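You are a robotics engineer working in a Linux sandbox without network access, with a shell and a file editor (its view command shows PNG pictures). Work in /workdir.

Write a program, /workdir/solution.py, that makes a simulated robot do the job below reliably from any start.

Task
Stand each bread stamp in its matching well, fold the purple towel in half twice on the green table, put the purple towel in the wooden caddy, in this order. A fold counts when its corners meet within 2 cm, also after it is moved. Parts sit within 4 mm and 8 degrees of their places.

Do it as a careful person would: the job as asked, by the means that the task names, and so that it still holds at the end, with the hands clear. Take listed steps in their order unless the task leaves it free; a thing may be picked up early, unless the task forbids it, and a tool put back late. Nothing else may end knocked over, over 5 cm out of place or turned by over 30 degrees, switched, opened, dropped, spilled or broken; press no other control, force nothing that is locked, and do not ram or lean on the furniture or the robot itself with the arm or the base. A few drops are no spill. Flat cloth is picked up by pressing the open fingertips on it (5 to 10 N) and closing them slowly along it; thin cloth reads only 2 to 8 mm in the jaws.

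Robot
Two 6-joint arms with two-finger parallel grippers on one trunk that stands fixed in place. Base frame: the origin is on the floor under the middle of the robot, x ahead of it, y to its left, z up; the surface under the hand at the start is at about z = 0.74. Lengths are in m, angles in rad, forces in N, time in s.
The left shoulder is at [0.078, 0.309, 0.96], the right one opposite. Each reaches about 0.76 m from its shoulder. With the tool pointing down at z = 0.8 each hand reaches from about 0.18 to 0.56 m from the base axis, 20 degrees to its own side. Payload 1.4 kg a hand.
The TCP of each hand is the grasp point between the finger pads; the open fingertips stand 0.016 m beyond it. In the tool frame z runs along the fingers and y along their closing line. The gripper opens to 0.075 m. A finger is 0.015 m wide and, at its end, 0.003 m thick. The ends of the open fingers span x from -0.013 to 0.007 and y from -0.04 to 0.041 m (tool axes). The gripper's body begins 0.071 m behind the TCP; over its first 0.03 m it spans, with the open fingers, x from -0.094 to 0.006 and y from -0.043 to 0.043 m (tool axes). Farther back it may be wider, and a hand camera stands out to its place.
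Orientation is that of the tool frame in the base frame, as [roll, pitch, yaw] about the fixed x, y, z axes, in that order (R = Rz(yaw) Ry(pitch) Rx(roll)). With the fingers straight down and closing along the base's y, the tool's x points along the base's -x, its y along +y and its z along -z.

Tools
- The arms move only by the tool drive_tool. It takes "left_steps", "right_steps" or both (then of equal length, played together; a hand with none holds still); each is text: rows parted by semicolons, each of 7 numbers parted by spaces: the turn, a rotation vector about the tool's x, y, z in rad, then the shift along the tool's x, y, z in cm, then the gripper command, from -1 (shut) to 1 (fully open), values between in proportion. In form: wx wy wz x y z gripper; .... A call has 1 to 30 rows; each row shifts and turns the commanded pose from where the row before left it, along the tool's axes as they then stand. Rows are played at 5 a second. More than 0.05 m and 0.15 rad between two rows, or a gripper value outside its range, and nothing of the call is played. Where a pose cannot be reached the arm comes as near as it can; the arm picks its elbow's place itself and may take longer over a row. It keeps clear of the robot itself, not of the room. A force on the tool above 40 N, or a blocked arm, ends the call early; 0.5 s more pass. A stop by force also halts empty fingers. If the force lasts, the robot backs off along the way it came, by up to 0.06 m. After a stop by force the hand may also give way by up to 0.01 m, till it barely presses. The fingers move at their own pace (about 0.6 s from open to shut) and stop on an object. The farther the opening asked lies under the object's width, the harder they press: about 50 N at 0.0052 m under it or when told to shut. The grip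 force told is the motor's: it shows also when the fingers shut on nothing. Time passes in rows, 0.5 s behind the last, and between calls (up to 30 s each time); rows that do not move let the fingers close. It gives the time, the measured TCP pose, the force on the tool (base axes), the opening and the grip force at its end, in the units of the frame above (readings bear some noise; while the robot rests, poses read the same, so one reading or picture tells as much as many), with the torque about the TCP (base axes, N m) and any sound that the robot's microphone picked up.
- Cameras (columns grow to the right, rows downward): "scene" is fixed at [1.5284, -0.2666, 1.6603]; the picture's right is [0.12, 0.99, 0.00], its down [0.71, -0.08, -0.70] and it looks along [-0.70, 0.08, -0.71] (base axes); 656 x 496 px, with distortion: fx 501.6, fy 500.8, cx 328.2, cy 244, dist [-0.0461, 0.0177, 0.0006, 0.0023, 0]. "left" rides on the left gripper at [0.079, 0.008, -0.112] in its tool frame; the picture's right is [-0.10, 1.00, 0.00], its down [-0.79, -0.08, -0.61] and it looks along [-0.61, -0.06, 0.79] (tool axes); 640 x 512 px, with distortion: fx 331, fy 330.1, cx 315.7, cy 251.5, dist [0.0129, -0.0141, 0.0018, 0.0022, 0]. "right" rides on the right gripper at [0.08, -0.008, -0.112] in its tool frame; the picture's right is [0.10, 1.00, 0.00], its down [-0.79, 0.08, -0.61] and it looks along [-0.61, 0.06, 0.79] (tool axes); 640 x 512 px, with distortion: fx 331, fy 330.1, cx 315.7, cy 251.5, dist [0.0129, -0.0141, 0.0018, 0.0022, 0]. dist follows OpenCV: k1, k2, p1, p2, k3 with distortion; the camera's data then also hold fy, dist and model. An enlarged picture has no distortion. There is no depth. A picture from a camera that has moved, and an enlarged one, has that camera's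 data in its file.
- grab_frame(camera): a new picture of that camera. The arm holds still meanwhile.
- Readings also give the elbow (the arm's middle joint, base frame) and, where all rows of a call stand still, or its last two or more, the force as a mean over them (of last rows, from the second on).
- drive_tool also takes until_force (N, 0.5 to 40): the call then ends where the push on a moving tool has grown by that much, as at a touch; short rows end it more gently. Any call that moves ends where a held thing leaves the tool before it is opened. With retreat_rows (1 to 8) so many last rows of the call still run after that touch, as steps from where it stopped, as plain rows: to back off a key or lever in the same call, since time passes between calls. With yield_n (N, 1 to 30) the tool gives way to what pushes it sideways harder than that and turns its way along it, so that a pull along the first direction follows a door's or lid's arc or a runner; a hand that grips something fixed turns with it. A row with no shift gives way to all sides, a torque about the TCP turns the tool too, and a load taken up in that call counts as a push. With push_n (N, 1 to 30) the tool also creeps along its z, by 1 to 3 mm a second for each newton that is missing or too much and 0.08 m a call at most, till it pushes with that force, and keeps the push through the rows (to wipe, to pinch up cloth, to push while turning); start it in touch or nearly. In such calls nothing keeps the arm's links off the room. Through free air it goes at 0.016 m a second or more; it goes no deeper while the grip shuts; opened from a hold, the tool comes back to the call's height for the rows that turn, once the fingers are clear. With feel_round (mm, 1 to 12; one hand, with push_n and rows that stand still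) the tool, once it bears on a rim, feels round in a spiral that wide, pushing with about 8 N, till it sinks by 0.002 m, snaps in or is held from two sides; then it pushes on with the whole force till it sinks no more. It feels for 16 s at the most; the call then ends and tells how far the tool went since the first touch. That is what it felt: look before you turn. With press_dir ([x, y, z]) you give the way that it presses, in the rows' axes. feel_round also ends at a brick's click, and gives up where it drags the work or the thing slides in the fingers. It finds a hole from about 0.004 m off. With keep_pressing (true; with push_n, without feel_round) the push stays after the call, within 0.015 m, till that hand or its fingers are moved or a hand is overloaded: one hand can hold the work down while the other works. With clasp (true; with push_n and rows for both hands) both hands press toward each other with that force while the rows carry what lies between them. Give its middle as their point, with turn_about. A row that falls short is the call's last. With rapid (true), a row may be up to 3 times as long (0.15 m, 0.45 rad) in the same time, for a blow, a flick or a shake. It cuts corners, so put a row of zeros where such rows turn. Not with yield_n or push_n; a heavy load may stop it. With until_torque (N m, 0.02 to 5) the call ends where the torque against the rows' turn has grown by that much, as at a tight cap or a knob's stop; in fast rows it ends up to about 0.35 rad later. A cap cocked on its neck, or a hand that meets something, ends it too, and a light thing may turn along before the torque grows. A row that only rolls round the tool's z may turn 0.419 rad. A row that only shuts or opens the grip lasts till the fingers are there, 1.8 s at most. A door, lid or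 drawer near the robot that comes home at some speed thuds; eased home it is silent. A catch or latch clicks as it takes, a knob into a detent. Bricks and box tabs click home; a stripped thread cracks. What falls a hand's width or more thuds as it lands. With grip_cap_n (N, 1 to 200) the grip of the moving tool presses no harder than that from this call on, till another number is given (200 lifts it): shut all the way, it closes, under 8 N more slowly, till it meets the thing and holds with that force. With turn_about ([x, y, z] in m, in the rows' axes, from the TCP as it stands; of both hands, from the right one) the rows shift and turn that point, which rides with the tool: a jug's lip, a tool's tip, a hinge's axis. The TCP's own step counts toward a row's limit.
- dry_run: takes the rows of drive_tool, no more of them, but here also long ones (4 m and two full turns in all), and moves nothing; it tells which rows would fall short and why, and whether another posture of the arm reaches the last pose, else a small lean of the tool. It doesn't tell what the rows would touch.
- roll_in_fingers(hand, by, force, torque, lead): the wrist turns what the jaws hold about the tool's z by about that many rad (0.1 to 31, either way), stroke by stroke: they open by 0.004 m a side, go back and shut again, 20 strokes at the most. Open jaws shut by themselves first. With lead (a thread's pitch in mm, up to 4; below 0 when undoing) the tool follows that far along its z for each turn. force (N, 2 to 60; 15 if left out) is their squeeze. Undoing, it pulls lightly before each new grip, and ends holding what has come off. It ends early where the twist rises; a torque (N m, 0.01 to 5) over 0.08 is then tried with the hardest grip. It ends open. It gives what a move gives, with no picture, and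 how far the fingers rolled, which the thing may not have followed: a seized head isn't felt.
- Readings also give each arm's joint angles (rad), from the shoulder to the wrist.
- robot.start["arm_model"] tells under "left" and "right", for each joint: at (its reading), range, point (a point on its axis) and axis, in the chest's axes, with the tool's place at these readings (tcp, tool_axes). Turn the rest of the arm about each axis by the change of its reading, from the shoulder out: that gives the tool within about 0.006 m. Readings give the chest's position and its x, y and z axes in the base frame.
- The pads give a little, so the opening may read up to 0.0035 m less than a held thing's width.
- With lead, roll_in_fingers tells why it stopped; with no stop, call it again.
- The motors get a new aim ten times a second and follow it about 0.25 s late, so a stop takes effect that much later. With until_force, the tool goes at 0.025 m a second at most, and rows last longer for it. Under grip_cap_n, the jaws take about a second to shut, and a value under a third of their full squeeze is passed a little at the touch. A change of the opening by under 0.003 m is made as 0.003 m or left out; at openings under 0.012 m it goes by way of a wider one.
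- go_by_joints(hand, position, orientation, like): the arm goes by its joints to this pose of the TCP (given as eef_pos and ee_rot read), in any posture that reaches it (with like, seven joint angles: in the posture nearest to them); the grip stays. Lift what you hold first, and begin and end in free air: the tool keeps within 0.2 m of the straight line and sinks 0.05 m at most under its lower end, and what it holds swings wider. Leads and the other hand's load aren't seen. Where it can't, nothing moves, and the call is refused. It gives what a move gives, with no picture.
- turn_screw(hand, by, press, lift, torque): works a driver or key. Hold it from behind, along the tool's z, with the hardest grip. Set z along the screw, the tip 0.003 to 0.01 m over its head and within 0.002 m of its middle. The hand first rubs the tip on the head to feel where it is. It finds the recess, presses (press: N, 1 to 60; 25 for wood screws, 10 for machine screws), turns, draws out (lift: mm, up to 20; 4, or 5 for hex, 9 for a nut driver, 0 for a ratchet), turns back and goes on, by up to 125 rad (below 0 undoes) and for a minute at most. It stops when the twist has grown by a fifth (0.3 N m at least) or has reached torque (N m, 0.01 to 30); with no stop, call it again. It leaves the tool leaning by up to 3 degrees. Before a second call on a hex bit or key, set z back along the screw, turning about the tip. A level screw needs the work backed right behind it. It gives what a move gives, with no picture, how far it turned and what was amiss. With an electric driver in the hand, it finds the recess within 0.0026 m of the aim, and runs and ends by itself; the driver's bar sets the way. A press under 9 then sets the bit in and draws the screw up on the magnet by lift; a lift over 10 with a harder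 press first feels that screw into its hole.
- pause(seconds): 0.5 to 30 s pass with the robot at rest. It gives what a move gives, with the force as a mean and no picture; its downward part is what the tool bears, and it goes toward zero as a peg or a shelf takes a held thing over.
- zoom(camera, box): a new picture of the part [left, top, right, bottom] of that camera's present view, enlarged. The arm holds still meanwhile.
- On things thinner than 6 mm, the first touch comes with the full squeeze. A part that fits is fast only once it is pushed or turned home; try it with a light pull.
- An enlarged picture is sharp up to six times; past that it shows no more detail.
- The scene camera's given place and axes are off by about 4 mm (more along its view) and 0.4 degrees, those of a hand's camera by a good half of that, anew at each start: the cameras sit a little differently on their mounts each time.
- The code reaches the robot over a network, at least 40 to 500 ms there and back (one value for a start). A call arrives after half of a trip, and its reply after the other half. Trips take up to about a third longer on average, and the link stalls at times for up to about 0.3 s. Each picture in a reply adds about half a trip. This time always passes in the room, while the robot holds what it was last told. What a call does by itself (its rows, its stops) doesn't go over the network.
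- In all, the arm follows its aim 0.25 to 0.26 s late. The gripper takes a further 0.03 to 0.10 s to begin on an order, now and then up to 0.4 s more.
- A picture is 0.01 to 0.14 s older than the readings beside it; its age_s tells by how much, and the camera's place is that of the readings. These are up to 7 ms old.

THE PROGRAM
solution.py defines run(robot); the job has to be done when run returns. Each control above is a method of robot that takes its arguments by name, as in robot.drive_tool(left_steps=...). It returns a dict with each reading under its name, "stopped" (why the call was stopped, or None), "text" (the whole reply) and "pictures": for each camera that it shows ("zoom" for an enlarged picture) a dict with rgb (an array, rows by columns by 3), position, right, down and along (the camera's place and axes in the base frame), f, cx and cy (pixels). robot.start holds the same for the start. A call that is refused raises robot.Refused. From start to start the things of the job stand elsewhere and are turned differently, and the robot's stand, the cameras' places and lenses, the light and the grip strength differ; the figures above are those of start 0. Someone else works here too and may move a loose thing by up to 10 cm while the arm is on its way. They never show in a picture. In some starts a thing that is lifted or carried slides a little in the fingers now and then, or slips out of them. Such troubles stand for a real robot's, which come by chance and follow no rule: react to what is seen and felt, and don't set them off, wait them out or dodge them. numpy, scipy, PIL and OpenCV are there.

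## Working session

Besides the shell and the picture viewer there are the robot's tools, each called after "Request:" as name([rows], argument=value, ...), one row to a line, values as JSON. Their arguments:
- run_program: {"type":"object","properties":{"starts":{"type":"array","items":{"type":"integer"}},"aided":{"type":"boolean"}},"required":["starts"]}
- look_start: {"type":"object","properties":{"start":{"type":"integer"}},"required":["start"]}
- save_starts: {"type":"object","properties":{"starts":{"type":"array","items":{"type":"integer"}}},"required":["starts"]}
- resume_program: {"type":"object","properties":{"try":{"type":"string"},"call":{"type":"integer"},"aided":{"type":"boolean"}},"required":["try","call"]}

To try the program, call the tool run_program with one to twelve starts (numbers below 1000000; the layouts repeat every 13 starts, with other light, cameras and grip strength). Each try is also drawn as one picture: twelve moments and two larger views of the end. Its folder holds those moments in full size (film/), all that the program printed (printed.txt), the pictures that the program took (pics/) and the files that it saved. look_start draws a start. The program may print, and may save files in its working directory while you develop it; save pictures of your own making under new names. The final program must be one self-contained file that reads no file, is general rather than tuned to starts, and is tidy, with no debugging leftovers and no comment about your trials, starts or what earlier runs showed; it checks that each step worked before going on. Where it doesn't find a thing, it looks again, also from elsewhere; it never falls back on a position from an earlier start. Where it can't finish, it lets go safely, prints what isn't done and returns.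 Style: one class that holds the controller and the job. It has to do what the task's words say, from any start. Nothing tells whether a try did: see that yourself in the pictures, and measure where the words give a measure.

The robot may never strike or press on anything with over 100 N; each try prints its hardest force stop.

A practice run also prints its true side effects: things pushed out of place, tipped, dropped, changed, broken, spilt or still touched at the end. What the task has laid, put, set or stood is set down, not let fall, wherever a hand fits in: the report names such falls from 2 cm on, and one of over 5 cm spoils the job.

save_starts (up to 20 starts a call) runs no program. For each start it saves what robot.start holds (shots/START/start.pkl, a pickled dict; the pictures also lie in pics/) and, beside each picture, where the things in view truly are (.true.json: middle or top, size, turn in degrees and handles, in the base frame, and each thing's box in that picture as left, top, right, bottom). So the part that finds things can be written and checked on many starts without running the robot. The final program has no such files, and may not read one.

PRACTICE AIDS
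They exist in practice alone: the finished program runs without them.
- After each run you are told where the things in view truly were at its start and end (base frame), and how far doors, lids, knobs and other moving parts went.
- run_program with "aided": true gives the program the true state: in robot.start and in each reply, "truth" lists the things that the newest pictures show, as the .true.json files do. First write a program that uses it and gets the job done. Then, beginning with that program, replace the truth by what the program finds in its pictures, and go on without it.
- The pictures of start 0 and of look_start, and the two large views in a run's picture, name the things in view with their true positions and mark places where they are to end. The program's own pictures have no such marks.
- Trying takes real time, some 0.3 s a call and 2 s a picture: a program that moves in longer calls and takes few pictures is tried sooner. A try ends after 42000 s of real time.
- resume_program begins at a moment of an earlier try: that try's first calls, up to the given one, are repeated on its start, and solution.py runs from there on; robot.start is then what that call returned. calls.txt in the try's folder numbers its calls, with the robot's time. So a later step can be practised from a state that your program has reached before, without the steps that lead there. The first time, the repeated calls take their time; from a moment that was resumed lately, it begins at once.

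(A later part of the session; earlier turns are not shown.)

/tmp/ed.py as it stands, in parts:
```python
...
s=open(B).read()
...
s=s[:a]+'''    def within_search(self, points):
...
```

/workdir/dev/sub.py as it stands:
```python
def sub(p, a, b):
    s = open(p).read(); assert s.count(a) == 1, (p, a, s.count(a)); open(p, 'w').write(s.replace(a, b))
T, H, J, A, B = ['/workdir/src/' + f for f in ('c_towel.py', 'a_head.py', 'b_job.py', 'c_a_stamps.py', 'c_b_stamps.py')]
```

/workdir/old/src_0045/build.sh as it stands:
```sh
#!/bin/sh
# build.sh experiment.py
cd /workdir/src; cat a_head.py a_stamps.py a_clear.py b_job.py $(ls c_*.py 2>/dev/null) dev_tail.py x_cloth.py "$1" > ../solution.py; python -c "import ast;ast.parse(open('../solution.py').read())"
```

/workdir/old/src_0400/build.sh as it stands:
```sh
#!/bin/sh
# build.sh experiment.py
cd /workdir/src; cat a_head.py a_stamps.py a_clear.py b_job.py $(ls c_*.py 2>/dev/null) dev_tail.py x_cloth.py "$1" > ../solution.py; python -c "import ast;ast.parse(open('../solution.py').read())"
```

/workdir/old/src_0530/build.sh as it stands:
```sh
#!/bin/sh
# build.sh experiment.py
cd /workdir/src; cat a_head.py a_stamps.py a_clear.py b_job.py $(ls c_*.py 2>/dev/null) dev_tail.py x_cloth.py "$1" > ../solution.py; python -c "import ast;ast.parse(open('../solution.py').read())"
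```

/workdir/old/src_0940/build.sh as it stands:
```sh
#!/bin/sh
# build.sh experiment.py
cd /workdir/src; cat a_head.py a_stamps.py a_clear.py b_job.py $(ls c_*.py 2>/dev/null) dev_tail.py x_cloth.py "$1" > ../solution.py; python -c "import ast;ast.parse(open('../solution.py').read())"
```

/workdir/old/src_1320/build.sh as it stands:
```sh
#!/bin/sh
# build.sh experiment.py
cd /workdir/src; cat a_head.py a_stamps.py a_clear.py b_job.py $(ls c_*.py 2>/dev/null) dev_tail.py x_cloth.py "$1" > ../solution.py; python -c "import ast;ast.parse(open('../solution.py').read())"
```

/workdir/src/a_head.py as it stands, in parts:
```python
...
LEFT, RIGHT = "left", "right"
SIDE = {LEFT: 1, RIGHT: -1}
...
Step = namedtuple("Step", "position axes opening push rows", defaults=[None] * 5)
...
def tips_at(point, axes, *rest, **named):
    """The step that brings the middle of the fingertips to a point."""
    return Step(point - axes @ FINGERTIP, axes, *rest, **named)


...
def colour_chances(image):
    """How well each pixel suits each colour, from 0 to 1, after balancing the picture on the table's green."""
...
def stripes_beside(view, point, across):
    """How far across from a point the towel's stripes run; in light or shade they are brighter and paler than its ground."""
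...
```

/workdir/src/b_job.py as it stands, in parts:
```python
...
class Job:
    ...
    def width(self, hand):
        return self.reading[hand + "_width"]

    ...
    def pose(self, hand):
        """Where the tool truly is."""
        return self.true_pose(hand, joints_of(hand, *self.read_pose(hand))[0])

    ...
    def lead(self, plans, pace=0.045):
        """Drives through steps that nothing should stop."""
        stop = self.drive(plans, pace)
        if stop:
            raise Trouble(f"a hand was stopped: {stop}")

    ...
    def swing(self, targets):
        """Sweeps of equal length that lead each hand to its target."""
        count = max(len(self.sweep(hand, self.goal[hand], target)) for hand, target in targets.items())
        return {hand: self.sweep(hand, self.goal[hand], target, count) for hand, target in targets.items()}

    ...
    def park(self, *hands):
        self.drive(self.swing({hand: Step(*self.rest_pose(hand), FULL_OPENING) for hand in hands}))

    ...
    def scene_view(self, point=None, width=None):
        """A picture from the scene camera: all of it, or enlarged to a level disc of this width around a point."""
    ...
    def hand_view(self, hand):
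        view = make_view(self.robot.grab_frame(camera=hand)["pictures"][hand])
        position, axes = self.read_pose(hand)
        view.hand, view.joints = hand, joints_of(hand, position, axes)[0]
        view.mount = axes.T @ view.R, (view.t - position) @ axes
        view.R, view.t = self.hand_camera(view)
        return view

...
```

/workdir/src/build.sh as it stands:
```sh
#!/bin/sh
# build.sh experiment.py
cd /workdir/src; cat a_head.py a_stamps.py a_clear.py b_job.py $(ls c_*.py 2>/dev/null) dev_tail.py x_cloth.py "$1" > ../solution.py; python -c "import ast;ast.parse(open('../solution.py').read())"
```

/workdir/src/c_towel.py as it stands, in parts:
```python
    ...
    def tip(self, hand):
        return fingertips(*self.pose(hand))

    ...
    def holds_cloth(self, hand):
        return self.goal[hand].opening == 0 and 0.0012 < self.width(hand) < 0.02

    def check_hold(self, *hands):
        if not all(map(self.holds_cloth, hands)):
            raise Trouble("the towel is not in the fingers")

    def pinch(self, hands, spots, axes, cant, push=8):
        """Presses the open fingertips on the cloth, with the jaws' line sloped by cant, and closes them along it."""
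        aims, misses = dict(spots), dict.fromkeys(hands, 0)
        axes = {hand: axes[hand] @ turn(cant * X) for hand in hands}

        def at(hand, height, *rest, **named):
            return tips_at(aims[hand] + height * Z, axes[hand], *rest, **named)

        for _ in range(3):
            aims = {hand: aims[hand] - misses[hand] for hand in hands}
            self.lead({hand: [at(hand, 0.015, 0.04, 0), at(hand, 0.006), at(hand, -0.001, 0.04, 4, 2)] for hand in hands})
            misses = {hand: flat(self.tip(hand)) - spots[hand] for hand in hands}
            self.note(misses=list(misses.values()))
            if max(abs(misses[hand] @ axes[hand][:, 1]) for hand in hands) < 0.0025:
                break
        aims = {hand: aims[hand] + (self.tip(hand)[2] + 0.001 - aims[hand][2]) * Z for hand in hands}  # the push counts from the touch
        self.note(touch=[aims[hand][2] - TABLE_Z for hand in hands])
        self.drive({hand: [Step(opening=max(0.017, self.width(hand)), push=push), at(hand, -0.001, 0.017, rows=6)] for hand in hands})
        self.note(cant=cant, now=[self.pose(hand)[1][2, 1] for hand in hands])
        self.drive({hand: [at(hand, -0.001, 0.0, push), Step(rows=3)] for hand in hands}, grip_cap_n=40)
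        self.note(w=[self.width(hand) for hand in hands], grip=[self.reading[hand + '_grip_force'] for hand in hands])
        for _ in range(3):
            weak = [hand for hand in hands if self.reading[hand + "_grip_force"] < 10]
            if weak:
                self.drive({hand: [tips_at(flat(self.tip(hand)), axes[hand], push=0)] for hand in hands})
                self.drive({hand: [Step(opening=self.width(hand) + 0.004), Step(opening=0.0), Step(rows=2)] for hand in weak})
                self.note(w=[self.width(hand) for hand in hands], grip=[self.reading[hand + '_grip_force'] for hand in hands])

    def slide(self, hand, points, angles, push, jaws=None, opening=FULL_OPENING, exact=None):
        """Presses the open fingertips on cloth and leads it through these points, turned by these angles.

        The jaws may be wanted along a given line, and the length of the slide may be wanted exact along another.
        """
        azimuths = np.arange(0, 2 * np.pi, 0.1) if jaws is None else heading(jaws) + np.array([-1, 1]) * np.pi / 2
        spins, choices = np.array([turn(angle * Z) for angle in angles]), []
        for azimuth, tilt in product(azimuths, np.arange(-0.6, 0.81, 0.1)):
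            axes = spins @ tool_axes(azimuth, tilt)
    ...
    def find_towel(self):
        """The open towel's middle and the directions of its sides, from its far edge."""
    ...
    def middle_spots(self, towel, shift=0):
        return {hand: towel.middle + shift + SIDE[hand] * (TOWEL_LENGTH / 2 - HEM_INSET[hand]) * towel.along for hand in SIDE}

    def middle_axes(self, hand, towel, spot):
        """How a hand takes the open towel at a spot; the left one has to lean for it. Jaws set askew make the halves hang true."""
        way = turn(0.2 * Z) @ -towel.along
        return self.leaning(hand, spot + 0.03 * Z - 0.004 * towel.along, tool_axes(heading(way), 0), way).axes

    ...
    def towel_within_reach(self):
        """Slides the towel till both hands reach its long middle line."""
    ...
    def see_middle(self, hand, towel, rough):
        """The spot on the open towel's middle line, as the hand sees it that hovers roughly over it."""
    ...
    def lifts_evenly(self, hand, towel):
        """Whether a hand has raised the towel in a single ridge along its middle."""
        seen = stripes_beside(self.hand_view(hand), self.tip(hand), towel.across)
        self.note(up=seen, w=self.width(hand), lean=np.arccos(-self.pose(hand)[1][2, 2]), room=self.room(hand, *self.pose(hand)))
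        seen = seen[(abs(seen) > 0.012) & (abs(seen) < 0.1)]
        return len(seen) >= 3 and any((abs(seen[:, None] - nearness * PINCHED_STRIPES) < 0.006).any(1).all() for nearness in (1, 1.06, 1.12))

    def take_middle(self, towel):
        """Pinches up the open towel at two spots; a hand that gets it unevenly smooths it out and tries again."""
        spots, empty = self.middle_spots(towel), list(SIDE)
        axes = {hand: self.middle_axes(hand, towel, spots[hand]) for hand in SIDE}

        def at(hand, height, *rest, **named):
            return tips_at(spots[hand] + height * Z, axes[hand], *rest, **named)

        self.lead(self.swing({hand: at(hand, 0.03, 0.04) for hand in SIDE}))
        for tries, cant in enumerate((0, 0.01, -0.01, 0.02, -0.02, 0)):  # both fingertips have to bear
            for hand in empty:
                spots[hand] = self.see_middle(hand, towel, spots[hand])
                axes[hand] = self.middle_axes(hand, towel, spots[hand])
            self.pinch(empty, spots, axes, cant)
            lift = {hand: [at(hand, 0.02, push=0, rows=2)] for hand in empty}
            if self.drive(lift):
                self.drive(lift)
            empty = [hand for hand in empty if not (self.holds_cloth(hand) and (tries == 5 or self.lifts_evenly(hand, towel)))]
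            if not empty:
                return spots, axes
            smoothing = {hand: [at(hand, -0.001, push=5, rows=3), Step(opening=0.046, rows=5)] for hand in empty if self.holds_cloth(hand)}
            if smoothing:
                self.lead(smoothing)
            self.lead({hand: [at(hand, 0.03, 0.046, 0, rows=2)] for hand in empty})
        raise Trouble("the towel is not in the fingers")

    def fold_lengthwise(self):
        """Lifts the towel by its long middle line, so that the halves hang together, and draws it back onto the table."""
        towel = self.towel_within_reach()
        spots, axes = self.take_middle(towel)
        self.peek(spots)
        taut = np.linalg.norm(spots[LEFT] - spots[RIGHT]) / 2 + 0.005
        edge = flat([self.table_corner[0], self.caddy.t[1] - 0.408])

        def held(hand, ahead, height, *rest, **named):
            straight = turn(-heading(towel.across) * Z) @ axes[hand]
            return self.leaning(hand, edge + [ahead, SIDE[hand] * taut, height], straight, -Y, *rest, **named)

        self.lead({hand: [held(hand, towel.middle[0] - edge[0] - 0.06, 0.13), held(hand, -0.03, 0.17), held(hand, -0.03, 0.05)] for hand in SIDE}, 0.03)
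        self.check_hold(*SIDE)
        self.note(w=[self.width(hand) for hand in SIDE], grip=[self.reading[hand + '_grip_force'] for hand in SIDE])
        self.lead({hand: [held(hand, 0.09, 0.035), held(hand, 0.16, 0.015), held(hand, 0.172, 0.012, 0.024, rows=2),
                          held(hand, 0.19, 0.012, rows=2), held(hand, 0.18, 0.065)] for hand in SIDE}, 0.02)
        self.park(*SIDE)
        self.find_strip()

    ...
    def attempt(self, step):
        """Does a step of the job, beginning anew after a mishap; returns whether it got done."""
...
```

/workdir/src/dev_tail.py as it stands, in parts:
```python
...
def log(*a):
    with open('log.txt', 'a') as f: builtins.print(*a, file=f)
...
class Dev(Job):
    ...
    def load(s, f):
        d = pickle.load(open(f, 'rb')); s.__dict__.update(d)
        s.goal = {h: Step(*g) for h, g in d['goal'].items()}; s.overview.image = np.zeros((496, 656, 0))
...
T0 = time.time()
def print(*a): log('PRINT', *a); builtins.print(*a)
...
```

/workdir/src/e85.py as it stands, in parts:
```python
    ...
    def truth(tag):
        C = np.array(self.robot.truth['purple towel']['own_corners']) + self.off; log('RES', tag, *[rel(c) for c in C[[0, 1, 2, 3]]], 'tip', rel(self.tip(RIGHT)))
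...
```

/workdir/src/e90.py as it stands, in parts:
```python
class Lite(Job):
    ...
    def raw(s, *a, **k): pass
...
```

View /workdir/v/a.png

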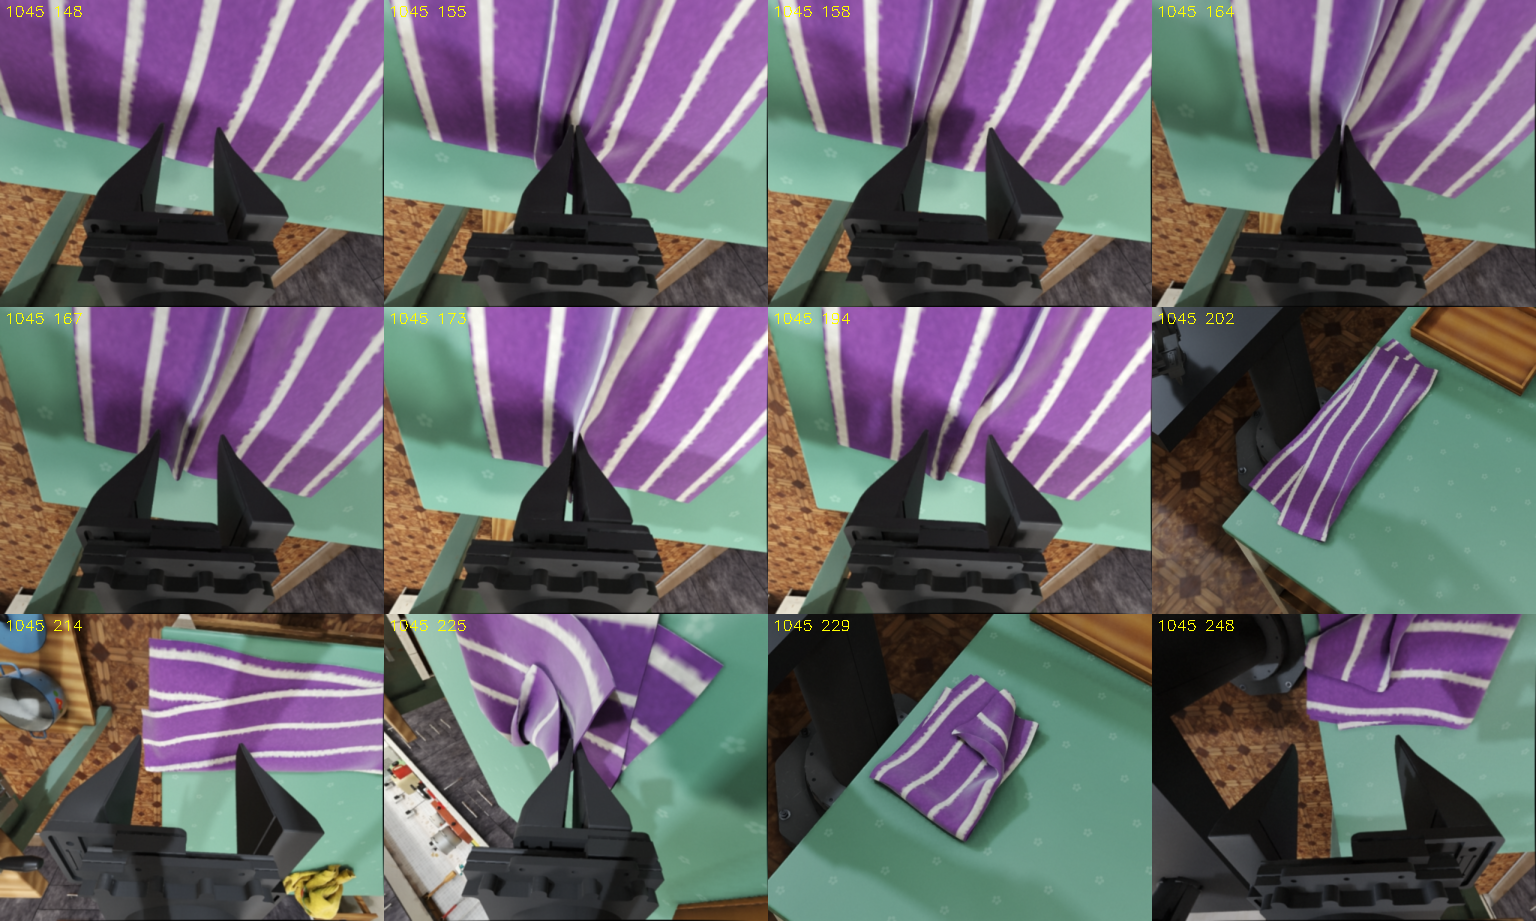

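```bash
cd /workdir; sed -n 146,156p runs/189_start1045/calls.txt | cut -c1-420; ls runs/189_start1045/*state.pkl | xargs -n1 basename | sed -n '/^14\|^15/p' | tr '\n' ' '; tail -5 points.txt; cat src/e92.py src/e93.py; cat src/a_clear.py | head -5; grep -n "def " src/c_a_stamps.py src/c_b_stamps.py
```

```text
146 258.1 s drive_tool
147 258.2 s grab_frame
148 258.5 s grab_frame
149 260.3 s drive_tool
150 262.0 s drive_tool
151 264.1 s drive_tool
152 265.9 s drive_tool
153 267.1 s drive_tool
154 267.3 s grab_frame
155 267.6 s grab_frame
156 270.6 s drive_tool
140_state.pkl 141_state.pkl 142_state.pkl 143_state.pkl 144_state.pkl 146_state.pkl 149_state.pkl 150_state.pkl 151_state.pkl 152_state.pkl 153_state.pkl 156_state.pkl 157_state.pkl 159_state.pkl 
1013 162_start1013/027
1015 162_start1015/027
1016 162_start1016/027
1014 162_start1014/027
def run(robot):
    j = Dev(robot); next_trial(); HEM_INSET[RIGHT] = P['inset']; j.calibrate(); fake_stamps(j)
    j.fold_lengthwise()
    log('real', time.time() - T0)
def run(robot):
    j = Dev(robot); j.calibrate(); fake_stamps(j); self = j
    towel = j.towel_within_reach(); spots = j.middle_spots(towel)
    base = {h: j.middle_axes(h, towel, spots[h]) for h in SIDE}
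    j.lead(j.swing({h: tips_at(spots[h] + 0.03 * Z, base[h], 0.04) for h in SIDE}))
    for h in SIDE:
        spots[h] = j.see_middle(h, towel, spots[h]); base[h] = j.middle_axes(h, towel, spots[h])
    def now(): return np.round([1000 * j.pose(h)[1][2, 1] for h in SIDE])
    def press(c, wide, push=8):
        axes = {h: base[h] @ turn(-(c + JAW_CANT[h]) * X) for h in SIDE}; aims = dict(spots)
        def at(hand, height, *rest, **named): return tips_at(aims[hand] + height * Z, axes[hand], *rest, **named)
        j.lead({h: [at(h, 0.015, wide, 0, rows=2), at(h, 0.006), at(h, -0.001, wide, 4, 2)] for h in SIDE})
        aims.update({h: aims[h] + (j.tip(h)[2] + 0.001 - aims[h][2]) * Z for h in SIDE})
        j.drive({h: [Step(opening=wide, push=push), at(h, -0.001, wide, rows=2)] for h in SIDE})
        return at
    for c in (0.025, -0.025):
        at = press(c, 0.075); log('RES level', c, now())
    def pair(h):
        s = stripes_beside(j.hand_view(h), spots[h], towel.across)
        return np.array([s[abs(s - t).argmin()] for t in (-0.055, 0.045)])
    for c in (0.0, -0.012, 0.012, -0.024, 0.024, -0.036):
        at = press(c, 0.04); a = {h: pair(h) for h in SIDE}; n0 = now(); t0 = {h: j.tip(h) for h in SIDE}
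        j.drive({h: [Step(opening=0.026, rows=4)] for h in SIDE}); b = {h: pair(h) for h in SIDE}
        log('RES', c, n0, now(), *[f'| {h[0]} {np.round(1000 * a[h])} {np.round(1000 * (b[h] - a[h]))} tip {1000 * (j.tip(h) - t0[h]) @ towel.across:.1f}' for h in SIDE])
        j.drive({h: [Step(opening=0.04, rows=3)] for h in SIDE})
    log('real', time.time() - T0)


# ---------------------------------------------------------------- keeping clear

def hand_points(opening):
src/c_a_stamps.py:4:    def bodies(self, without=None):
src/c_a_stamps.py:7:    def well(self, kind):
src/c_a_stamps.py:10:    def in_well(self, stamp):
src/c_a_stamps.py:14:    def pose_costs(self, positions, axes, opening, bodies):
src/c_a_stamps.py:26:    def grasps(self, stamp):
src/c_a_stamps.py:55:    def placings(self, stamp, step, goals, upright):
src/c_a_stamps.py:71:    def free_spots(self, kind):
src/c_a_stamps.py:78:    def standing_move(self, stamp, goals):
src/c_a_stamps.py:88:    def fetching_move(self, stamp, spots):
src/c_a_stamps.py:95:    def move_for(self, stamp, stage):
src/c_a_stamps.py:103:    def next_move(self, stamps):
src/c_b_stamps.py:4:    def follow_caddy(self, scene):
src/c_b_stamps.py:19:    def in_its_well(self, kind):
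src/c_b_stamps.py:22:    def seated(self):
src/c_b_stamps.py:25:    def within_search(self, points):
src/c_b_stamps.py:30:    def survey(self):
src/c_b_stamps.py:47:    def pick_out(self, views, least):
src/c_b_stamps.py:66:    def fix_view(self, view, others=()):
src/c_b_stamps.py:75:    def go(self, *steps, pace=0.035):
src/c_b_stamps.py:78:    def settle(self, step, back, within):
src/c_b_stamps.py:93:    def raised(self, step, rise, hand=LEFT):
src/c_b_stamps.py:99:    def travel(self, hand, end):
src/c_b_stamps.py:120:    def see_held(self, view):
src/c_b_stamps.py:137:    def take(self, stamp, grasp):
src/c_b_stamps.py:163:    def put(self, goals, upright, opening):
src/c_b_stamps.py:191:    def see_well(self, view, stamp):
src/c_b_stamps.py:199:    def release(self, opening):
src/c_b_stamps.py:216:    def set_stamp_down(self):
src/c_b_stamps.py:228:    def clear_hand(self, hand):
src/c_b_stamps.py:238:    def stand_stamps(self):
```

```bash
cd /workdir; sed -n '/def towel_points/,$p' src/a_head.py
```

```text
def towel_points(view, middle, height=0.002, half=(0.35, 0.4), rim=True):
    """The points of a 1 mm grid around a place at which the view shows the towel, with its light rim or only as far as it is purple."""
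    grid = table_grid(middle, half, 0.001, height)
    seen, disc = from_above(view, grid), cv2.getStructuringElement(cv2.MORPH_ELLIPSE, (29, 29))
    purple = cv2.morphologyEx(np.uint8(seen[..., 0] > 0.5), cv2.MORPH_OPEN, np.ones((3, 3))) * (grid[..., 0] > 0.2)
    near = cv2.dilate(purple, disc)
    cloth = near * (seen[..., 0] + seen[..., 1] > 0.5) if rim else cv2.erode(near, disc)
    cloth = cv2.morphologyEx(cv2.morphologyEx(cloth, cv2.MORPH_CLOSE, np.ones((5, 5))), cv2.MORPH_OPEN, np.ones((3, 3)))
    return grid[largest_patch(cloth > 0)]


def corner_of(points, way):
    """The corner of a patch of points that lies farthest along a diagonal way."""
    if not len(points):
        raise Trouble("a corner is not seen where it should be")
    reach = points @ unit(way)
    return flat(points[reach > reach.max() - 0.003].mean(0) + 0.003 * unit(way))


def border_of(points, through, way, half=0.015):
    """Where a patch of points ends along a way, going by a band around the line through a point."""
    along, beside = (points - through) @ way, (points - through) @ np.cross(Z, way)
    lanes = [along[abs(beside - at) < 0.001] for at in np.arange(-half, half, 0.002)]
    ends = [lane.max() for lane in lanes if len(lane)]
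    if len(ends) < len(lanes) / 2:
        raise Trouble("an edge is not seen where it should be")
    return flat(through + np.median(ends) * way)


def rectangle_of(points, way):
    """The rectangle around a patch of points, along its main axes; its length is taken along the one that is nearest to a way."""
    main = heading(np.linalg.eigh(np.cov(points[:, :2].T))[1][:, 1])
    along = max((level(main + side * np.pi / 2) for side in range(4)), key=lambda side: side @ way)
    axes = np.array([along, np.cross(along, Z)])
    low, high = np.percentile(points @ axes.T, [1, 99], axis=0)
    length, breadth = (high - low) / 0.98
    return Record(middle=flat((low + high) / 2 @ axes), along=along, across=axes[1], length=length, breadth=breadth)


def stripes_beside(view, point, across):
    """How far across from a point the towel's stripes run; in light or shade they are brighter and paler than its ground."""
    steps, band = np.arange(-0.13, 0.13, 0.0005), np.arange(-0.01, 0.01, 0.001)
    pixels = project(view, flat(point) + 0.001 * Z + band[:, None, None] * np.cross(Z, across) + steps[:, None] * across)
    tones = np.log(cv2.remap(view.image, np.float32(pixels), None, cv2.INTER_LINEAR) + 6) @ np.array([[0, 1, 0], [-0.5, 1, -0.5]]).T
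    light = (cv2.morphologyEx(tones, cv2.MORPH_TOPHAT, np.ones((1, 41))) > [0.3, 0.15]).all(-1).mean(0) > 0.4
    runs = np.split(steps, np.flatnonzero(np.diff(light)) + 1)[int(not light[0])::2]
    return np.array([run.mean() for run in runs if len(run) > 6])
```

```bash
cd /workdir; cat > src/e95.py <<'E'
RUN = '/workdir/runs/189_start1045/'
def old(n, tag):
    v = pickle.load(open(RUN + '%03d_%s.view' % (n, tag), 'rb'))['view']; v.image = np.float32(v.rgb); v.chance = colour_chances(v.image); return v
def run(robot):
    j = Dev(robot); j.load(RUN + '146_state.pkl'); j.off = np.zeros(3)
    j.scene_view = lambda *a: old(145, 'scene'); j.hand_view = lambda h: old(*{LEFT: (147, 'left'), RIGHT: (148, 'right')}[h])
    towel = Job.find_towel(j); spots = j.middle_spots(towel); axes = {}
    for h in SIDE:
        spots[h] = j.see_middle(h, towel, spots[h]); axes[h] = j.middle_axes(h, towel, spots[h])
    del j.scene_view, j.hand_view
    F = np.array([towel.across, towel.along, Z]).T
    def look(tag):
        j.scene_view(towel.middle, 0.6); C = np.array(j.robot.truth['purple towel']['own_corners'])
        log('RES', tag, '#%d' % j.robot.n, *((C - towel.middle) @ F * 1000).round().astype(int))
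        for h in SIDE:
            log('RES    ', h[0], ((j.tip(h) - spots[h]) @ F * 1000).round(1), 'cant', round(j.pose(h)[1][2, 1], 3), 'w', j.width(h), (1000 * stripes_beside(j.hand_view(h), spots[h], towel.across)).round())
    look('start')
    def drive(*a, **k):
        r = Dev.drive(j, *a, **k); look('drive'); return r
    j.drive = drive
    j.pinch(list(SIDE), spots, axes, 0)
    j.drive({h: [tips_at(spots[h] + 0.02 * Z, axes[h], push=0, rows=2)] for h in SIDE})
    log('real', time.time() - T0)
E
sh src/build.sh e95.py
```

```text
(no output)
```

Request:
resume_program(try="189_start1045", call=148, aided=true)

```text
start 1045: the program crashed; ended at 262 s after 4 calls; force stops 0; side effects: bc towel is still touched; picture: runs/190_start1045/film.png
truly, at the start (base frame, m): wooden caddy middle [0.52, 0.24, 0.755], turned 90.0 degrees; smallest bread stamp middle [0.541, 0.426, 0.796], turned -157.0 degrees; small bread stamp middle [0.774, 0.491, 0.755], turned -108.0 degrees; medium bread stamp middle [0.383, 0.438, 0.796], turned 47.0 degrees; large bread stamp middle [0.475, 0.438, 0.796], turned -77.0 degrees; largest bread stamp middle [0.6, 0.453, 0.796], turned 92.0 degrees; purple towel middle [0.511, -0.275, 0.74], its own corners [[0.678, -0.043, 0.741], [0.361, -0.037, 0.742], [0.35, -0.497, 0.734], [0.667, -0.501, 0.73]], 100% lying open; green table top [0.72, 0.12, 0.74], turned 90.0 degrees; wooden caddy top [0.52, 0.204, 0.748], turned 90.0 degrees; stamp board middle [0.536, 0.451, 0.745], turned 92.0 degrees
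truly, at the end (base frame, m): wooden caddy middle [0.52, 0.24, 0.755], turned 90.0 degrees; smallest bread stamp middle [0.636, 0.34, 0.794], turned 174.0 degrees; small bread stamp middle [0.59, 0.341, 0.794], turned -26.0 degrees; medium bread stamp middle [0.539, 0.34, 0.794], turned 28.0 degrees; large bread stamp middle [0.481, 0.341, 0.794], turned -97.0 degrees; largest bread stamp middle [0.417, 0.34, 0.794], turned 22.0 degrees; purple towel middle [0.517, -0.163, 0.741], its own corners [[0.689, 0.065, 0.741], [0.372, 0.078, 0.742], [0.351, -0.383, 0.741], [0.668, -0.396, 0.741]], 100% lying open; green table top [0.72, 0.12, 0.74], turned 90.0 degrees; wooden caddy top [0.52, 0.204, 0.748], turned 90.0 degrees; stamp board middle [0.536, 0.451, 0.745], turned 92.0 degrees; yellow t-shirt middle [0.967, 0.011, 0.772], its own corners (two of the hem, then the upper outer ends) [[1.046, 0.015, 0.741], [0.974, 0.007, 0.741], [0.918, 0.109, 0.741], [1.022, -0.066, 0.741]], the middle of its top edge [0.883, 0.034, 0.745], 21% lying open
truly, parts that move: iron heat dial turns from 0 (shut) to 270 (open) degrees: 0 at the start, 0 to 0 on the way, 0 at the end
Traceback (most recent call last):
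  File "solution.py", line 1910, in run
    j.pinch(list(SIDE), spots, axes, 0)
    ~~~~~~~^^^^^^^^^^^^^^^^^^^^^^^^^^^^
  File "solution.py", line 1348, in pinch
    self.lead({hand: [at(hand, 0.015, 0.04, 0), at(hand, 0.006), at(hand, -0.001, 0.04, 4, 2)] for hand in hands})
    ~~~~~~~~~^^^^^^^^^^^^^^^^^^^^^^^^^^^^^^^^^^^^^^^^^^^^^^^^^^^^^^^^^^^^^^^^^^^^^^^^^^^^^^^^^^^^^^^^^^^^^^^^^^^^^
  File "solution.py", line 792, in lead
    stop = self.drive(plans, pace)
  File "solution.py", line 1908, in drive
    r = Dev.drive(j, *a, **k); look('drive'); return r
  File "solution.py", line 1775, in drive
    if s.overview is not None: s.save()
                               ~~~~~~^^
  File "solution.py", line 1790, in save
    pickle.dump({k: v for k, v in s.__dict__.items() if k not in ('robot', 'reading', 'fit_log') and not k.startswith('overview')} | dict(goal={h: tuple(g) for h, g in s.goal.items()}, overview=Record(K=s.overview.K, R=s.overview.R, t=s.overview.t, image=np.zeros((*s.overview.image.shape[:2], 0)))), open('%03d_' % s.robot.n + name, 'wb'))
    ~~~~~~~~~~~^^^^^^^^^^^^^^^^^^^^^^^^^^^^^^^^^^^^^^^^^^^^^^^^^^^^^^^^^^^^^^^^^^^^^^^^^^^^^^^^^^^^^^^^^^^^^^^^^^^^^^^^^^^^^^^^^^^^^^^^^^^^^^^^^^^^^^^^^^^^^^^^^^^^^^^^^^^^^^^^^^^^^^^^^^^^^^^^^^^^^^^^^^^^^^^^^^^^^^^^^^^^^^^^^^^^^^^^^^^^^^^^^^^^^^^^^^^^^^^^^^^^^^^^^^^^^^^^^^^^^^^^^^^^^^^^^^^^^^^^^^^^^^^^^^^^^^^^^^^^^^^^^^^^^^^^^^^^^^^^^^^^^
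AttributeError: Can't get local object 'run.<locals>.drive'
```

```bash
cd /workdir; d=$(ls -dtr runs/* | tail -1); echo $d; cat $d/log.txt | sed 's/  */ /g' | cut -c1-170; tail -5 $d/printed.txt
```

```text
runs/190_start1045
 note #0 across 0.0089 along -0.0082 stripes [-0.0995 -0.0472 0.0043 0.0548 0.1058]
 note #0 across -0.0048 along 0.0003 stripes [-0.101 -0.0505 -0.0012 0.0473 0.0968]
RES start #1 [158 235 1] [-159 231 2] [-156 -230 1] [ 161 -227 1]
RES l [-5. 8.4 32.9] cant 0.007 w 0.0403 [-109. -57. -5. 45. 97.]
RES r [ 1.9 1.2 28.9] cant -0.002 w 0.04 [-105. -54. -5. 44. 93.]
                               ~~~~~~^^
  File "solution.py", line 1790, in save
    pickle.dump({k: v for k, v in s.__dict__.items() if k not in ('robot', 'reading', 'fit_log') and not k.startswith('overview')} | dict(goal={h: tuple(g) for h, g in s.goal.items()}, overview=Record(K=s.overview.K, R=s.overview.R, t=s.overview.t, image=np.zeros((*s.overview.image.shape[:2], 0)))), open('%03d_' % s.robot.n + name, 'wb'))
    ~~~~~~~~~~~^^^^^^^^^^^^^^^^^^^^^^^^^^^^^^^^^^^^^^^^^^^^^^^^^^^^^^^^^^^^^^^^^^^^^^^^^^^^^^^^^^^^^^^^^^^^^^^^^^^^^^^^^^^^^^^^^^^^^^^^^^^^^^^^^^^^^^^^^^^^^^^^^^^^^^^^^^^^^^^^^^^^^^^^^^^^^^^^^^^^^^^^^^^^^^^^^^^^^^^^^^^^^^^^^^^^^^^^^^^^^^^^^^^^^^^^^^^^^^^^^^^^^^^^^^^^^^^^^^^^^^^^^^^^^^^^^^^^^^^^^^^^^^^^^^^^^^^^^^^^^^^^^^^^^^^^^^^^^^^^^^^^^
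AttributeError: Can't get local object 'run.<locals>.drive'
```

```bash
cd /workdir; sed -i 's/r = Dev.drive(j, \*a, \*\*k)/r = Job.drive(j, *a, **k)/' src/e95.py; sh src/build.sh e95.py
```

```text
(no output)
```

Request:
resume_program(try="189_start1045", call=148, aided=true)

```text
start 1045: the program ran to its end; ended at 274 s after 23 calls; force stops 0; side effects: bc towel is still touched; picture: runs/191_start1045/film.png
truly, at the start (base frame, m): wooden caddy middle [0.52, 0.24, 0.755], turned 90.0 degrees; smallest bread stamp middle [0.541, 0.426, 0.796], turned -157.0 degrees; small bread stamp middle [0.774, 0.491, 0.755], turned -108.0 degrees; medium bread stamp middle [0.383, 0.438, 0.796], turned 47.0 degrees; large bread stamp middle [0.475, 0.438, 0.796], turned -77.0 degrees; largest bread stamp middle [0.6, 0.453, 0.796], turned 92.0 degrees; purple towel middle [0.511, -0.275, 0.74], its own corners [[0.678, -0.043, 0.741], [0.361, -0.037, 0.742], [0.35, -0.497, 0.734], [0.667, -0.501, 0.73]], 100% lying open; green table top [0.72, 0.12, 0.74], turned 90.0 degrees; wooden caddy top [0.52, 0.204, 0.748], turned 90.0 degrees; stamp board middle [0.536, 0.451, 0.745], turned 92.0 degrees
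truly, at the end (base frame, m): wooden caddy middle [0.52, 0.24, 0.755], turned 90.0 degrees; smallest bread stamp middle [0.636, 0.34, 0.794], turned 174.0 degrees; small bread stamp middle [0.59, 0.341, 0.794], turned -26.0 degrees; medium bread stamp middle [0.539, 0.34, 0.794], turned 28.0 degrees; large bread stamp middle [0.481, 0.341, 0.794], turned -97.0 degrees; largest bread stamp middle [0.417, 0.34, 0.794], turned 22.0 degrees; purple towel middle [0.518, -0.163, 0.744], its own corners [[0.666, 0.064, 0.741], [0.393, 0.078, 0.742], [0.376, -0.383, 0.741], [0.643, -0.397, 0.741]], 90% lying open; green table top [0.72, 0.12, 0.74], turned 90.0 degrees; stamp board middle [0.536, 0.451, 0.745], turned 92.0 degrees; yellow t-shirt middle [0.967, 0.011, 0.772], its own corners (two of the hem, then the upper outer ends) [[1.046, 0.015, 0.741], [0.974, 0.007, 0.741], [0.918, 0.109, 0.741], [1.022, -0.066, 0.741]], the middle of its top edge [0.883, 0.034, 0.745], 21% lying open
```

```bash
cd /workdir; d=$(ls -dtr runs/* | tail -1); echo $d; cat $d/log.txt | sed 's/  */ /g' | cut -c1-170; tail -5 $d/printed.txt | cut -c1-200
```

```text
runs/191_start1045
 note #0 across 0.0089 along -0.0082 stripes [-0.0995 -0.0472 0.0043 0.0548 0.1058]
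 note #0 across -0.0048 along 0.0003 stripes [-0.101 -0.0505 -0.0012 0.0473 0.0968]
RES start #1 [158 235 1] [-159 231 2] [-156 -230 1] [ 161 -227 1]
RES l [-5. 8.4 32.9] cant 0.007 w 0.0403 [-109. -57. -5. 45. 97.]
RES r [ 1.9 1.2 28.9] cant -0.002 w 0.04 [-105. -54. -5. 44. 93.]
RES drive #5 [158 235 1] [-159 231 2] [-156 -230 1] [ 161 -227 1]
RES l [0.5 0. 5.4] cant 0.001 w 0.0403 [-109. -57. -6. 45. 96.]
RES r [-4.5 0.3 -2.4] cant -0.014 w 0.04 [-104. -54. -5. 43. 91.]
 note #7 misses [[ 0.0005 -0. 0. ]
 [-0.0045 0.0005 0. ]]
RES drive #9 [158 235 1] [-158 231 2] [-156 -230 1] [ 161 -227 1]
RES l [-1.1 0.4 6.3] cant 0.006 w 0.0403 [-109. -57. -6. 45. 96.]
RES r [-1.4 0.3 -2.6] cant -0.018 w 0.04 [-104. -54. -5. 44. 91.]
 note #11 misses [[-0.0011 0.0004 0. ]
 [-0.0013 0.0004 0. ]]
 note #11 touch [ 0.0073 -0.0016]
RES drive #13 [147 233 1] [-146 234 2] [-141 -228 1] [ 149 -229 2]
RES l [-0.9 -0. 5.7] cant -0.002 w 0.016 [-97. -45. 2. 34. 84.]
RES r [-2.1 -0.2 -3.4] cant -0.026 w 0.0164 [-90. -41. -1. 33. 81. 126.]
 note #15 cant 0 now [-0.002 -0.0264]
RES drive #17 [136 233 1] [-135 231 2] [-132 -229 1] [ 142 -229 1]
RES l [-0.5 -0.3 5.2] cant 0.001 w 0.002 [-87. -37. -2. 26. 74. 124.]
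RES r [-1.5 0.3 -3.1] cant -0.023 w 0.0018 [-83. -35. -5. 27. 74. 121.]
 note #19 w [0.002 0.0018] grip [33.5 33.5]
RES drive #21 [135 232 1] [-138 232 2] [-131 -229 1] [ 136 -229 1]
RES l [-1.9 -0.6 13.2] cant -0.011 w 0.002 [-89. -39. -4. 27. 77. 127.]
RES r [-2.3 1.5 17.1] cant -0.005 w 0.0018 [-128. -82. -37. -3. 27. 73. 120.]
real 140.2982268333435
```

```bash
cd /workdir; cp -r src old/src_1845; python - <<'E'
exec(open('/workdir/dev/sub.py').read())
s = open(T).read()
a, b = s.index('    def take_middle(self, towel):'), s.index('        self.peek(spots)')
s = s[:a] + '''    def take_middle(self, towel, cant):
        """Pinches up the open towel at two spots on its middle line; returns them and the hands' axes."""
        spots = self.middle_spots(towel)
        self.lead(self.swing({hand: tips_at(spots[hand] + 0.03 * Z, self.middle_axes(hand, towel, spots[hand]), 0.04) for hand in SIDE}))
        spots = {hand: self.see_middle(hand, towel, spots[hand]) for hand in SIDE}
        axes = {hand: self.middle_axes(hand, towel, spots[hand]) for hand in SIDE}
        self.pinch(spots, axes, cant)
        lift = {hand: [tips_at(spots[hand] + 0.02 * Z, axes[hand], push=0, rows=2)] for hand in SIDE}
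        if self.drive(lift):
            self.drive(lift)
        return spots, axes

    def flatten(self, towel, spots):
        """Lets go of the open towel and draws its halves apart at both ends, which takes out its ridges."""
        self.lead({hand: [Step(opening=0.03, rows=3), Step(self.goal[hand].position + 0.04 * Z)] for hand in SIDE})
        self.park(*SIDE)
        for way, hand in product((-towel.across, towel.across), SIDE):
            ends = spots[hand] + np.outer([0.06, 0.095], way)
            if ends[:, 0].min() > self.table_corner[0] + 0.02:
                with suppress(Trouble):
                    self.slide(hand, ends - 0.002 * Z, [0, 0], 5, opening=0.03)
                self.raw('RES flat', towel.middle)

    def fold_lengthwise(self):
        """Lifts the towel by its long middle line, so that the halves hang together, and draws it back onto the table."""
        for tries_left, cant in zip(range(4, -1, -1), (0, -0.01, 0.01, -0.02, 0)):  # both fingertips have to bear
            towel = self.towel_within_reach()
            spots, axes = self.take_middle(towel, cant)
            if all(self.holds_cloth(hand) and (self.lifts_evenly(hand, towel) or not tries_left) for hand in SIDE):
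                break
            print("Flattening the towel: it did not rise in one even ridge.")
            self.flatten(towel, spots)
        self.check_hold(*SIDE)
''' + s[b:]
a, b = s.index('    def pinch(self'), s.index('    def slide(self')
p = s[a:b].replace('def pinch(self, hands, spots, axes, cant, push=8):', 'def pinch(self, spots, axes, cant, push=8):').replace('dict.fromkeys(hands, 0)', 'dict.fromkeys(SIDE, 0)').replace(' in hands', ' in SIDE').replace('Presses the open fingertips on the cloth,', "Presses both hands' open fingertips on the cloth,")
s = s[:a] + p + s[b:]
open(T, 'w').write(s)
E
cat > src/e96.py <<'E'
RUN = '/workdir/runs/189_start1045/'
def old(n, tag):
    v = pickle.load(open(RUN + '%03d_%s.view' % (n, tag), 'rb'))['view']; v.image = np.float32(v.rgb); v.chance = colour_chances(v.image); return v
def _raw(j, tag, p):
    if tag != 'RES flat': return
    j.scene_view(np.array(p), 0.6); C = np.array(j.robot.truth['purple towel']['own_corners']); t = j.robot.truth['purple towel']
    log(tag, '#%d' % j.robot.n, *(C[:, :2] * 1000).round().astype(int), 'widths', (1000 * np.linalg.norm(C[[0, 3]] - C[[1, 2]], axis=1)).round(), 'top', t['top_z'], t['lies_open'])
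Dev.raw = _raw
def run(robot):
    j = Dev(robot); j.load(RUN + '153_state.pkl'); j.off = np.zeros(3)
    j.scene_view = lambda *a: old(145, 'scene'); j.hand_view = lambda h: old(*{LEFT: (147, 'left'), RIGHT: (148, 'right')}[h])
    towel = Job.find_towel(j); spots = j.middle_spots(towel)
    for h in SIDE: spots[h] = j.see_middle(h, towel, spots[h])
    del j.scene_view, j.hand_view
    j.raw('RES flat', towel.middle)
    j.flatten(towel, spots)
    j.attempt(j.fold_lengthwise)
    log('real', time.time() - T0)
E
sh src/build.sh e96.py; sed -n '/def pinch/,/def slide/p' src/c_towel.py | head -8
```

```text
    def pinch(self, spots, axes, cant, push=8):
        """Presses both hands' open fingertips on the cloth, with the jaws' line sloped by cant, and closes them along it."""
        aims, misses = dict(spots), dict.fromkeys(SIDE, 0)
        axes = {hand: axes[hand] @ turn(cant * X) for hand in SIDE}

        def at(hand, height, *rest, **named):
            return tips_at(aims[hand] + height * Z, axes[hand], *rest, **named)
```

Request:
resume_program(try="189_start1045", call=155, aided=true)

```text
start 1045: the program ran to its end; ended at 356 s after 42 calls; force stops 0; side effects: none; picture: runs/192_start1045/film.png
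truly, at the start (base frame, m): wooden caddy middle [0.52, 0.24, 0.755], turned 90.0 degrees; smallest bread stamp middle [0.541, 0.426, 0.796], turned -157.0 degrees; small bread stamp middle [0.774, 0.491, 0.755], turned -108.0 degrees; medium bread stamp middle [0.383, 0.438, 0.796], turned 47.0 degrees; large bread stamp middle [0.475, 0.438, 0.796], turned -77.0 degrees; largest bread stamp middle [0.6, 0.453, 0.796], turned 92.0 degrees; purple towel middle [0.511, -0.275, 0.74], its own corners [[0.678, -0.043, 0.741], [0.361, -0.037, 0.742], [0.35, -0.497, 0.734], [0.667, -0.501, 0.73]], 100% lying open; green table top [0.72, 0.12, 0.74], turned 90.0 degrees; wooden caddy top [0.52, 0.204, 0.748], turned 90.0 degrees; stamp board middle [0.536, 0.451, 0.745], turned 92.0 degrees
truly, at the end (base frame, m): wooden caddy middle [0.52, 0.24, 0.755], turned 90.0 degrees; smallest bread stamp middle [0.636, 0.34, 0.794], turned 174.0 degrees; small bread stamp middle [0.59, 0.341, 0.794], turned -26.0 degrees; medium bread stamp middle [0.539, 0.34, 0.794], turned 28.0 degrees; large bread stamp middle [0.481, 0.341, 0.794], turned -97.0 degrees; largest bread stamp middle [0.417, 0.34, 0.794], turned 22.0 degrees; purple towel middle [0.407, -0.171, 0.742], its own corners [[0.335, 0.062, 0.741], [0.328, 0.062, 0.743], [0.342, -0.397, 0.743], [0.34, -0.398, 0.741]], 52% lying open; green table top [0.72, 0.12, 0.74], turned 90.0 degrees; wooden caddy top [0.52, 0.204, 0.748], turned 90.0 degrees; stamp board middle [0.536, 0.451, 0.745], turned 92.0 degrees
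```

```bash
cd /workdir; d=$(ls -dtr runs/* | tail -1); echo $d; grep -v routes $d/log.txt | sed 's/  */ /g' | cut -c1-170; tail -5 $d/printed.txt | cut -c1-200
```

```text
runs/192_start1045
 note #0 across 0.0089 along -0.0082 stripes [-0.0995 -0.0472 0.0043 0.0548 0.1058]
 note #0 across -0.0048 along 0.0003 stripes [-0.101 -0.0505 -0.0012 0.0473 0.0968]
RES flat #1 [665 64] [395 76] [ 388 -384] [ 648 -397] widths [270. 260.] top 0.782 0.88
 note #3 slide [ 0. 0. -1.] jaws [ 0.9775 -0.2108 0. ] shift [-0.035 0.0018 0. ] angle 0
RES flat #9 [668 62] [367 72] [ 361 -389] [ 652 -399] widths [301. 291.] top 0.758 0.98
 note #9 slide [ 0. 0. -1.] jaws [0.0831 0.9965 0. ] shift [-0.035 0.0018 0. ] angle 0
RES flat #15 [670 57] [368 73] [ 330 -375] [ 643 -401] widths [302. 314.] top 0.753 0.99
 note #15 slide [ 0.5 -0.2623 -0.8253] jaws [0.4646 0.8855 0. ] shift [ 0.035 -0.0018 0. ] angle 0
RES flat #21 [713 34] [409 88] [ 329 -367] [ 639 -411] widths [309. 313.] top 0.748 1.0
 note #21 slide [ 0.2945 -0.0246 -0.9553] jaws [0.0831 0.9965 0. ] shift [ 0.035 -0.0018 0. ] angle 0
RES flat #27 [711 45] [399 69] [ 370 -390] [ 685 -405] widths [313. 315.] top 0.747 1.0
===== fold_lengthwise 27 t 328.0 real 289
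TOWEL flat #28 [[0.711, 0.045, 0.742], [0.399, 0.069, 0.742], [0.37, -0.39, 0.741], [0.685, -0.405, 0.741]] 1-0, 2-3 [-312 24 0] [-315 15 0] top 0.747 open 1.0
 found [ 0.5383 -0.174 0.74 ] [ 0.5413 -0.1703 0.7415] -0.062006355891509685 True
 note #28 lean 0.44
 note #30 across 0.0123 along -0.01 stripes [-0.0965 -0.0435 0.0073 0.0573 0.107 ]
 note #31 across -0.0062 along -0.0026 stripes [-0.099 -0.05 -0.0007 0.0473 0.0948]
 note #32 misses [[-0.0004 -0.0003 0. ]
 [-0.0034 -0.0013 0. ]]
 note #33 misses [[-0.0013 -0.0013 0. ]
 [ 0.0009 -0.0009 0. ]]
 note #33 touch [ 0.009 -0.0014]
 note #34 cant 0 now [-0.0009 -0.0165]
 note #35 w [0.002 0.0022] grip [33.4 33.9]
 note #37 up [-0.087 -0.035 0.0025 0.0268 0.0773 0.1268] w 0.002 lean 0.5014 room 0.0721
 note #38 up [-0.128 -0.0815 -0.0325 0.0015 0.0233 0.0715 0.1195] w 0.0022 lean 0.0083 room 0.4799
 note #39 w [0.002 0.0022] grip [33.2 33.9]
TOWEL seen #42 [[0.335, 0.062, 0.741], [0.328, 0.062, 0.743], [0.342, -0.397, 0.743], [0.34, -0.398, 0.741]] 1-0, 2-3 [-7 0 2] [2 1 2] top 0.756 open 0.52
real 453.4220197200775
```

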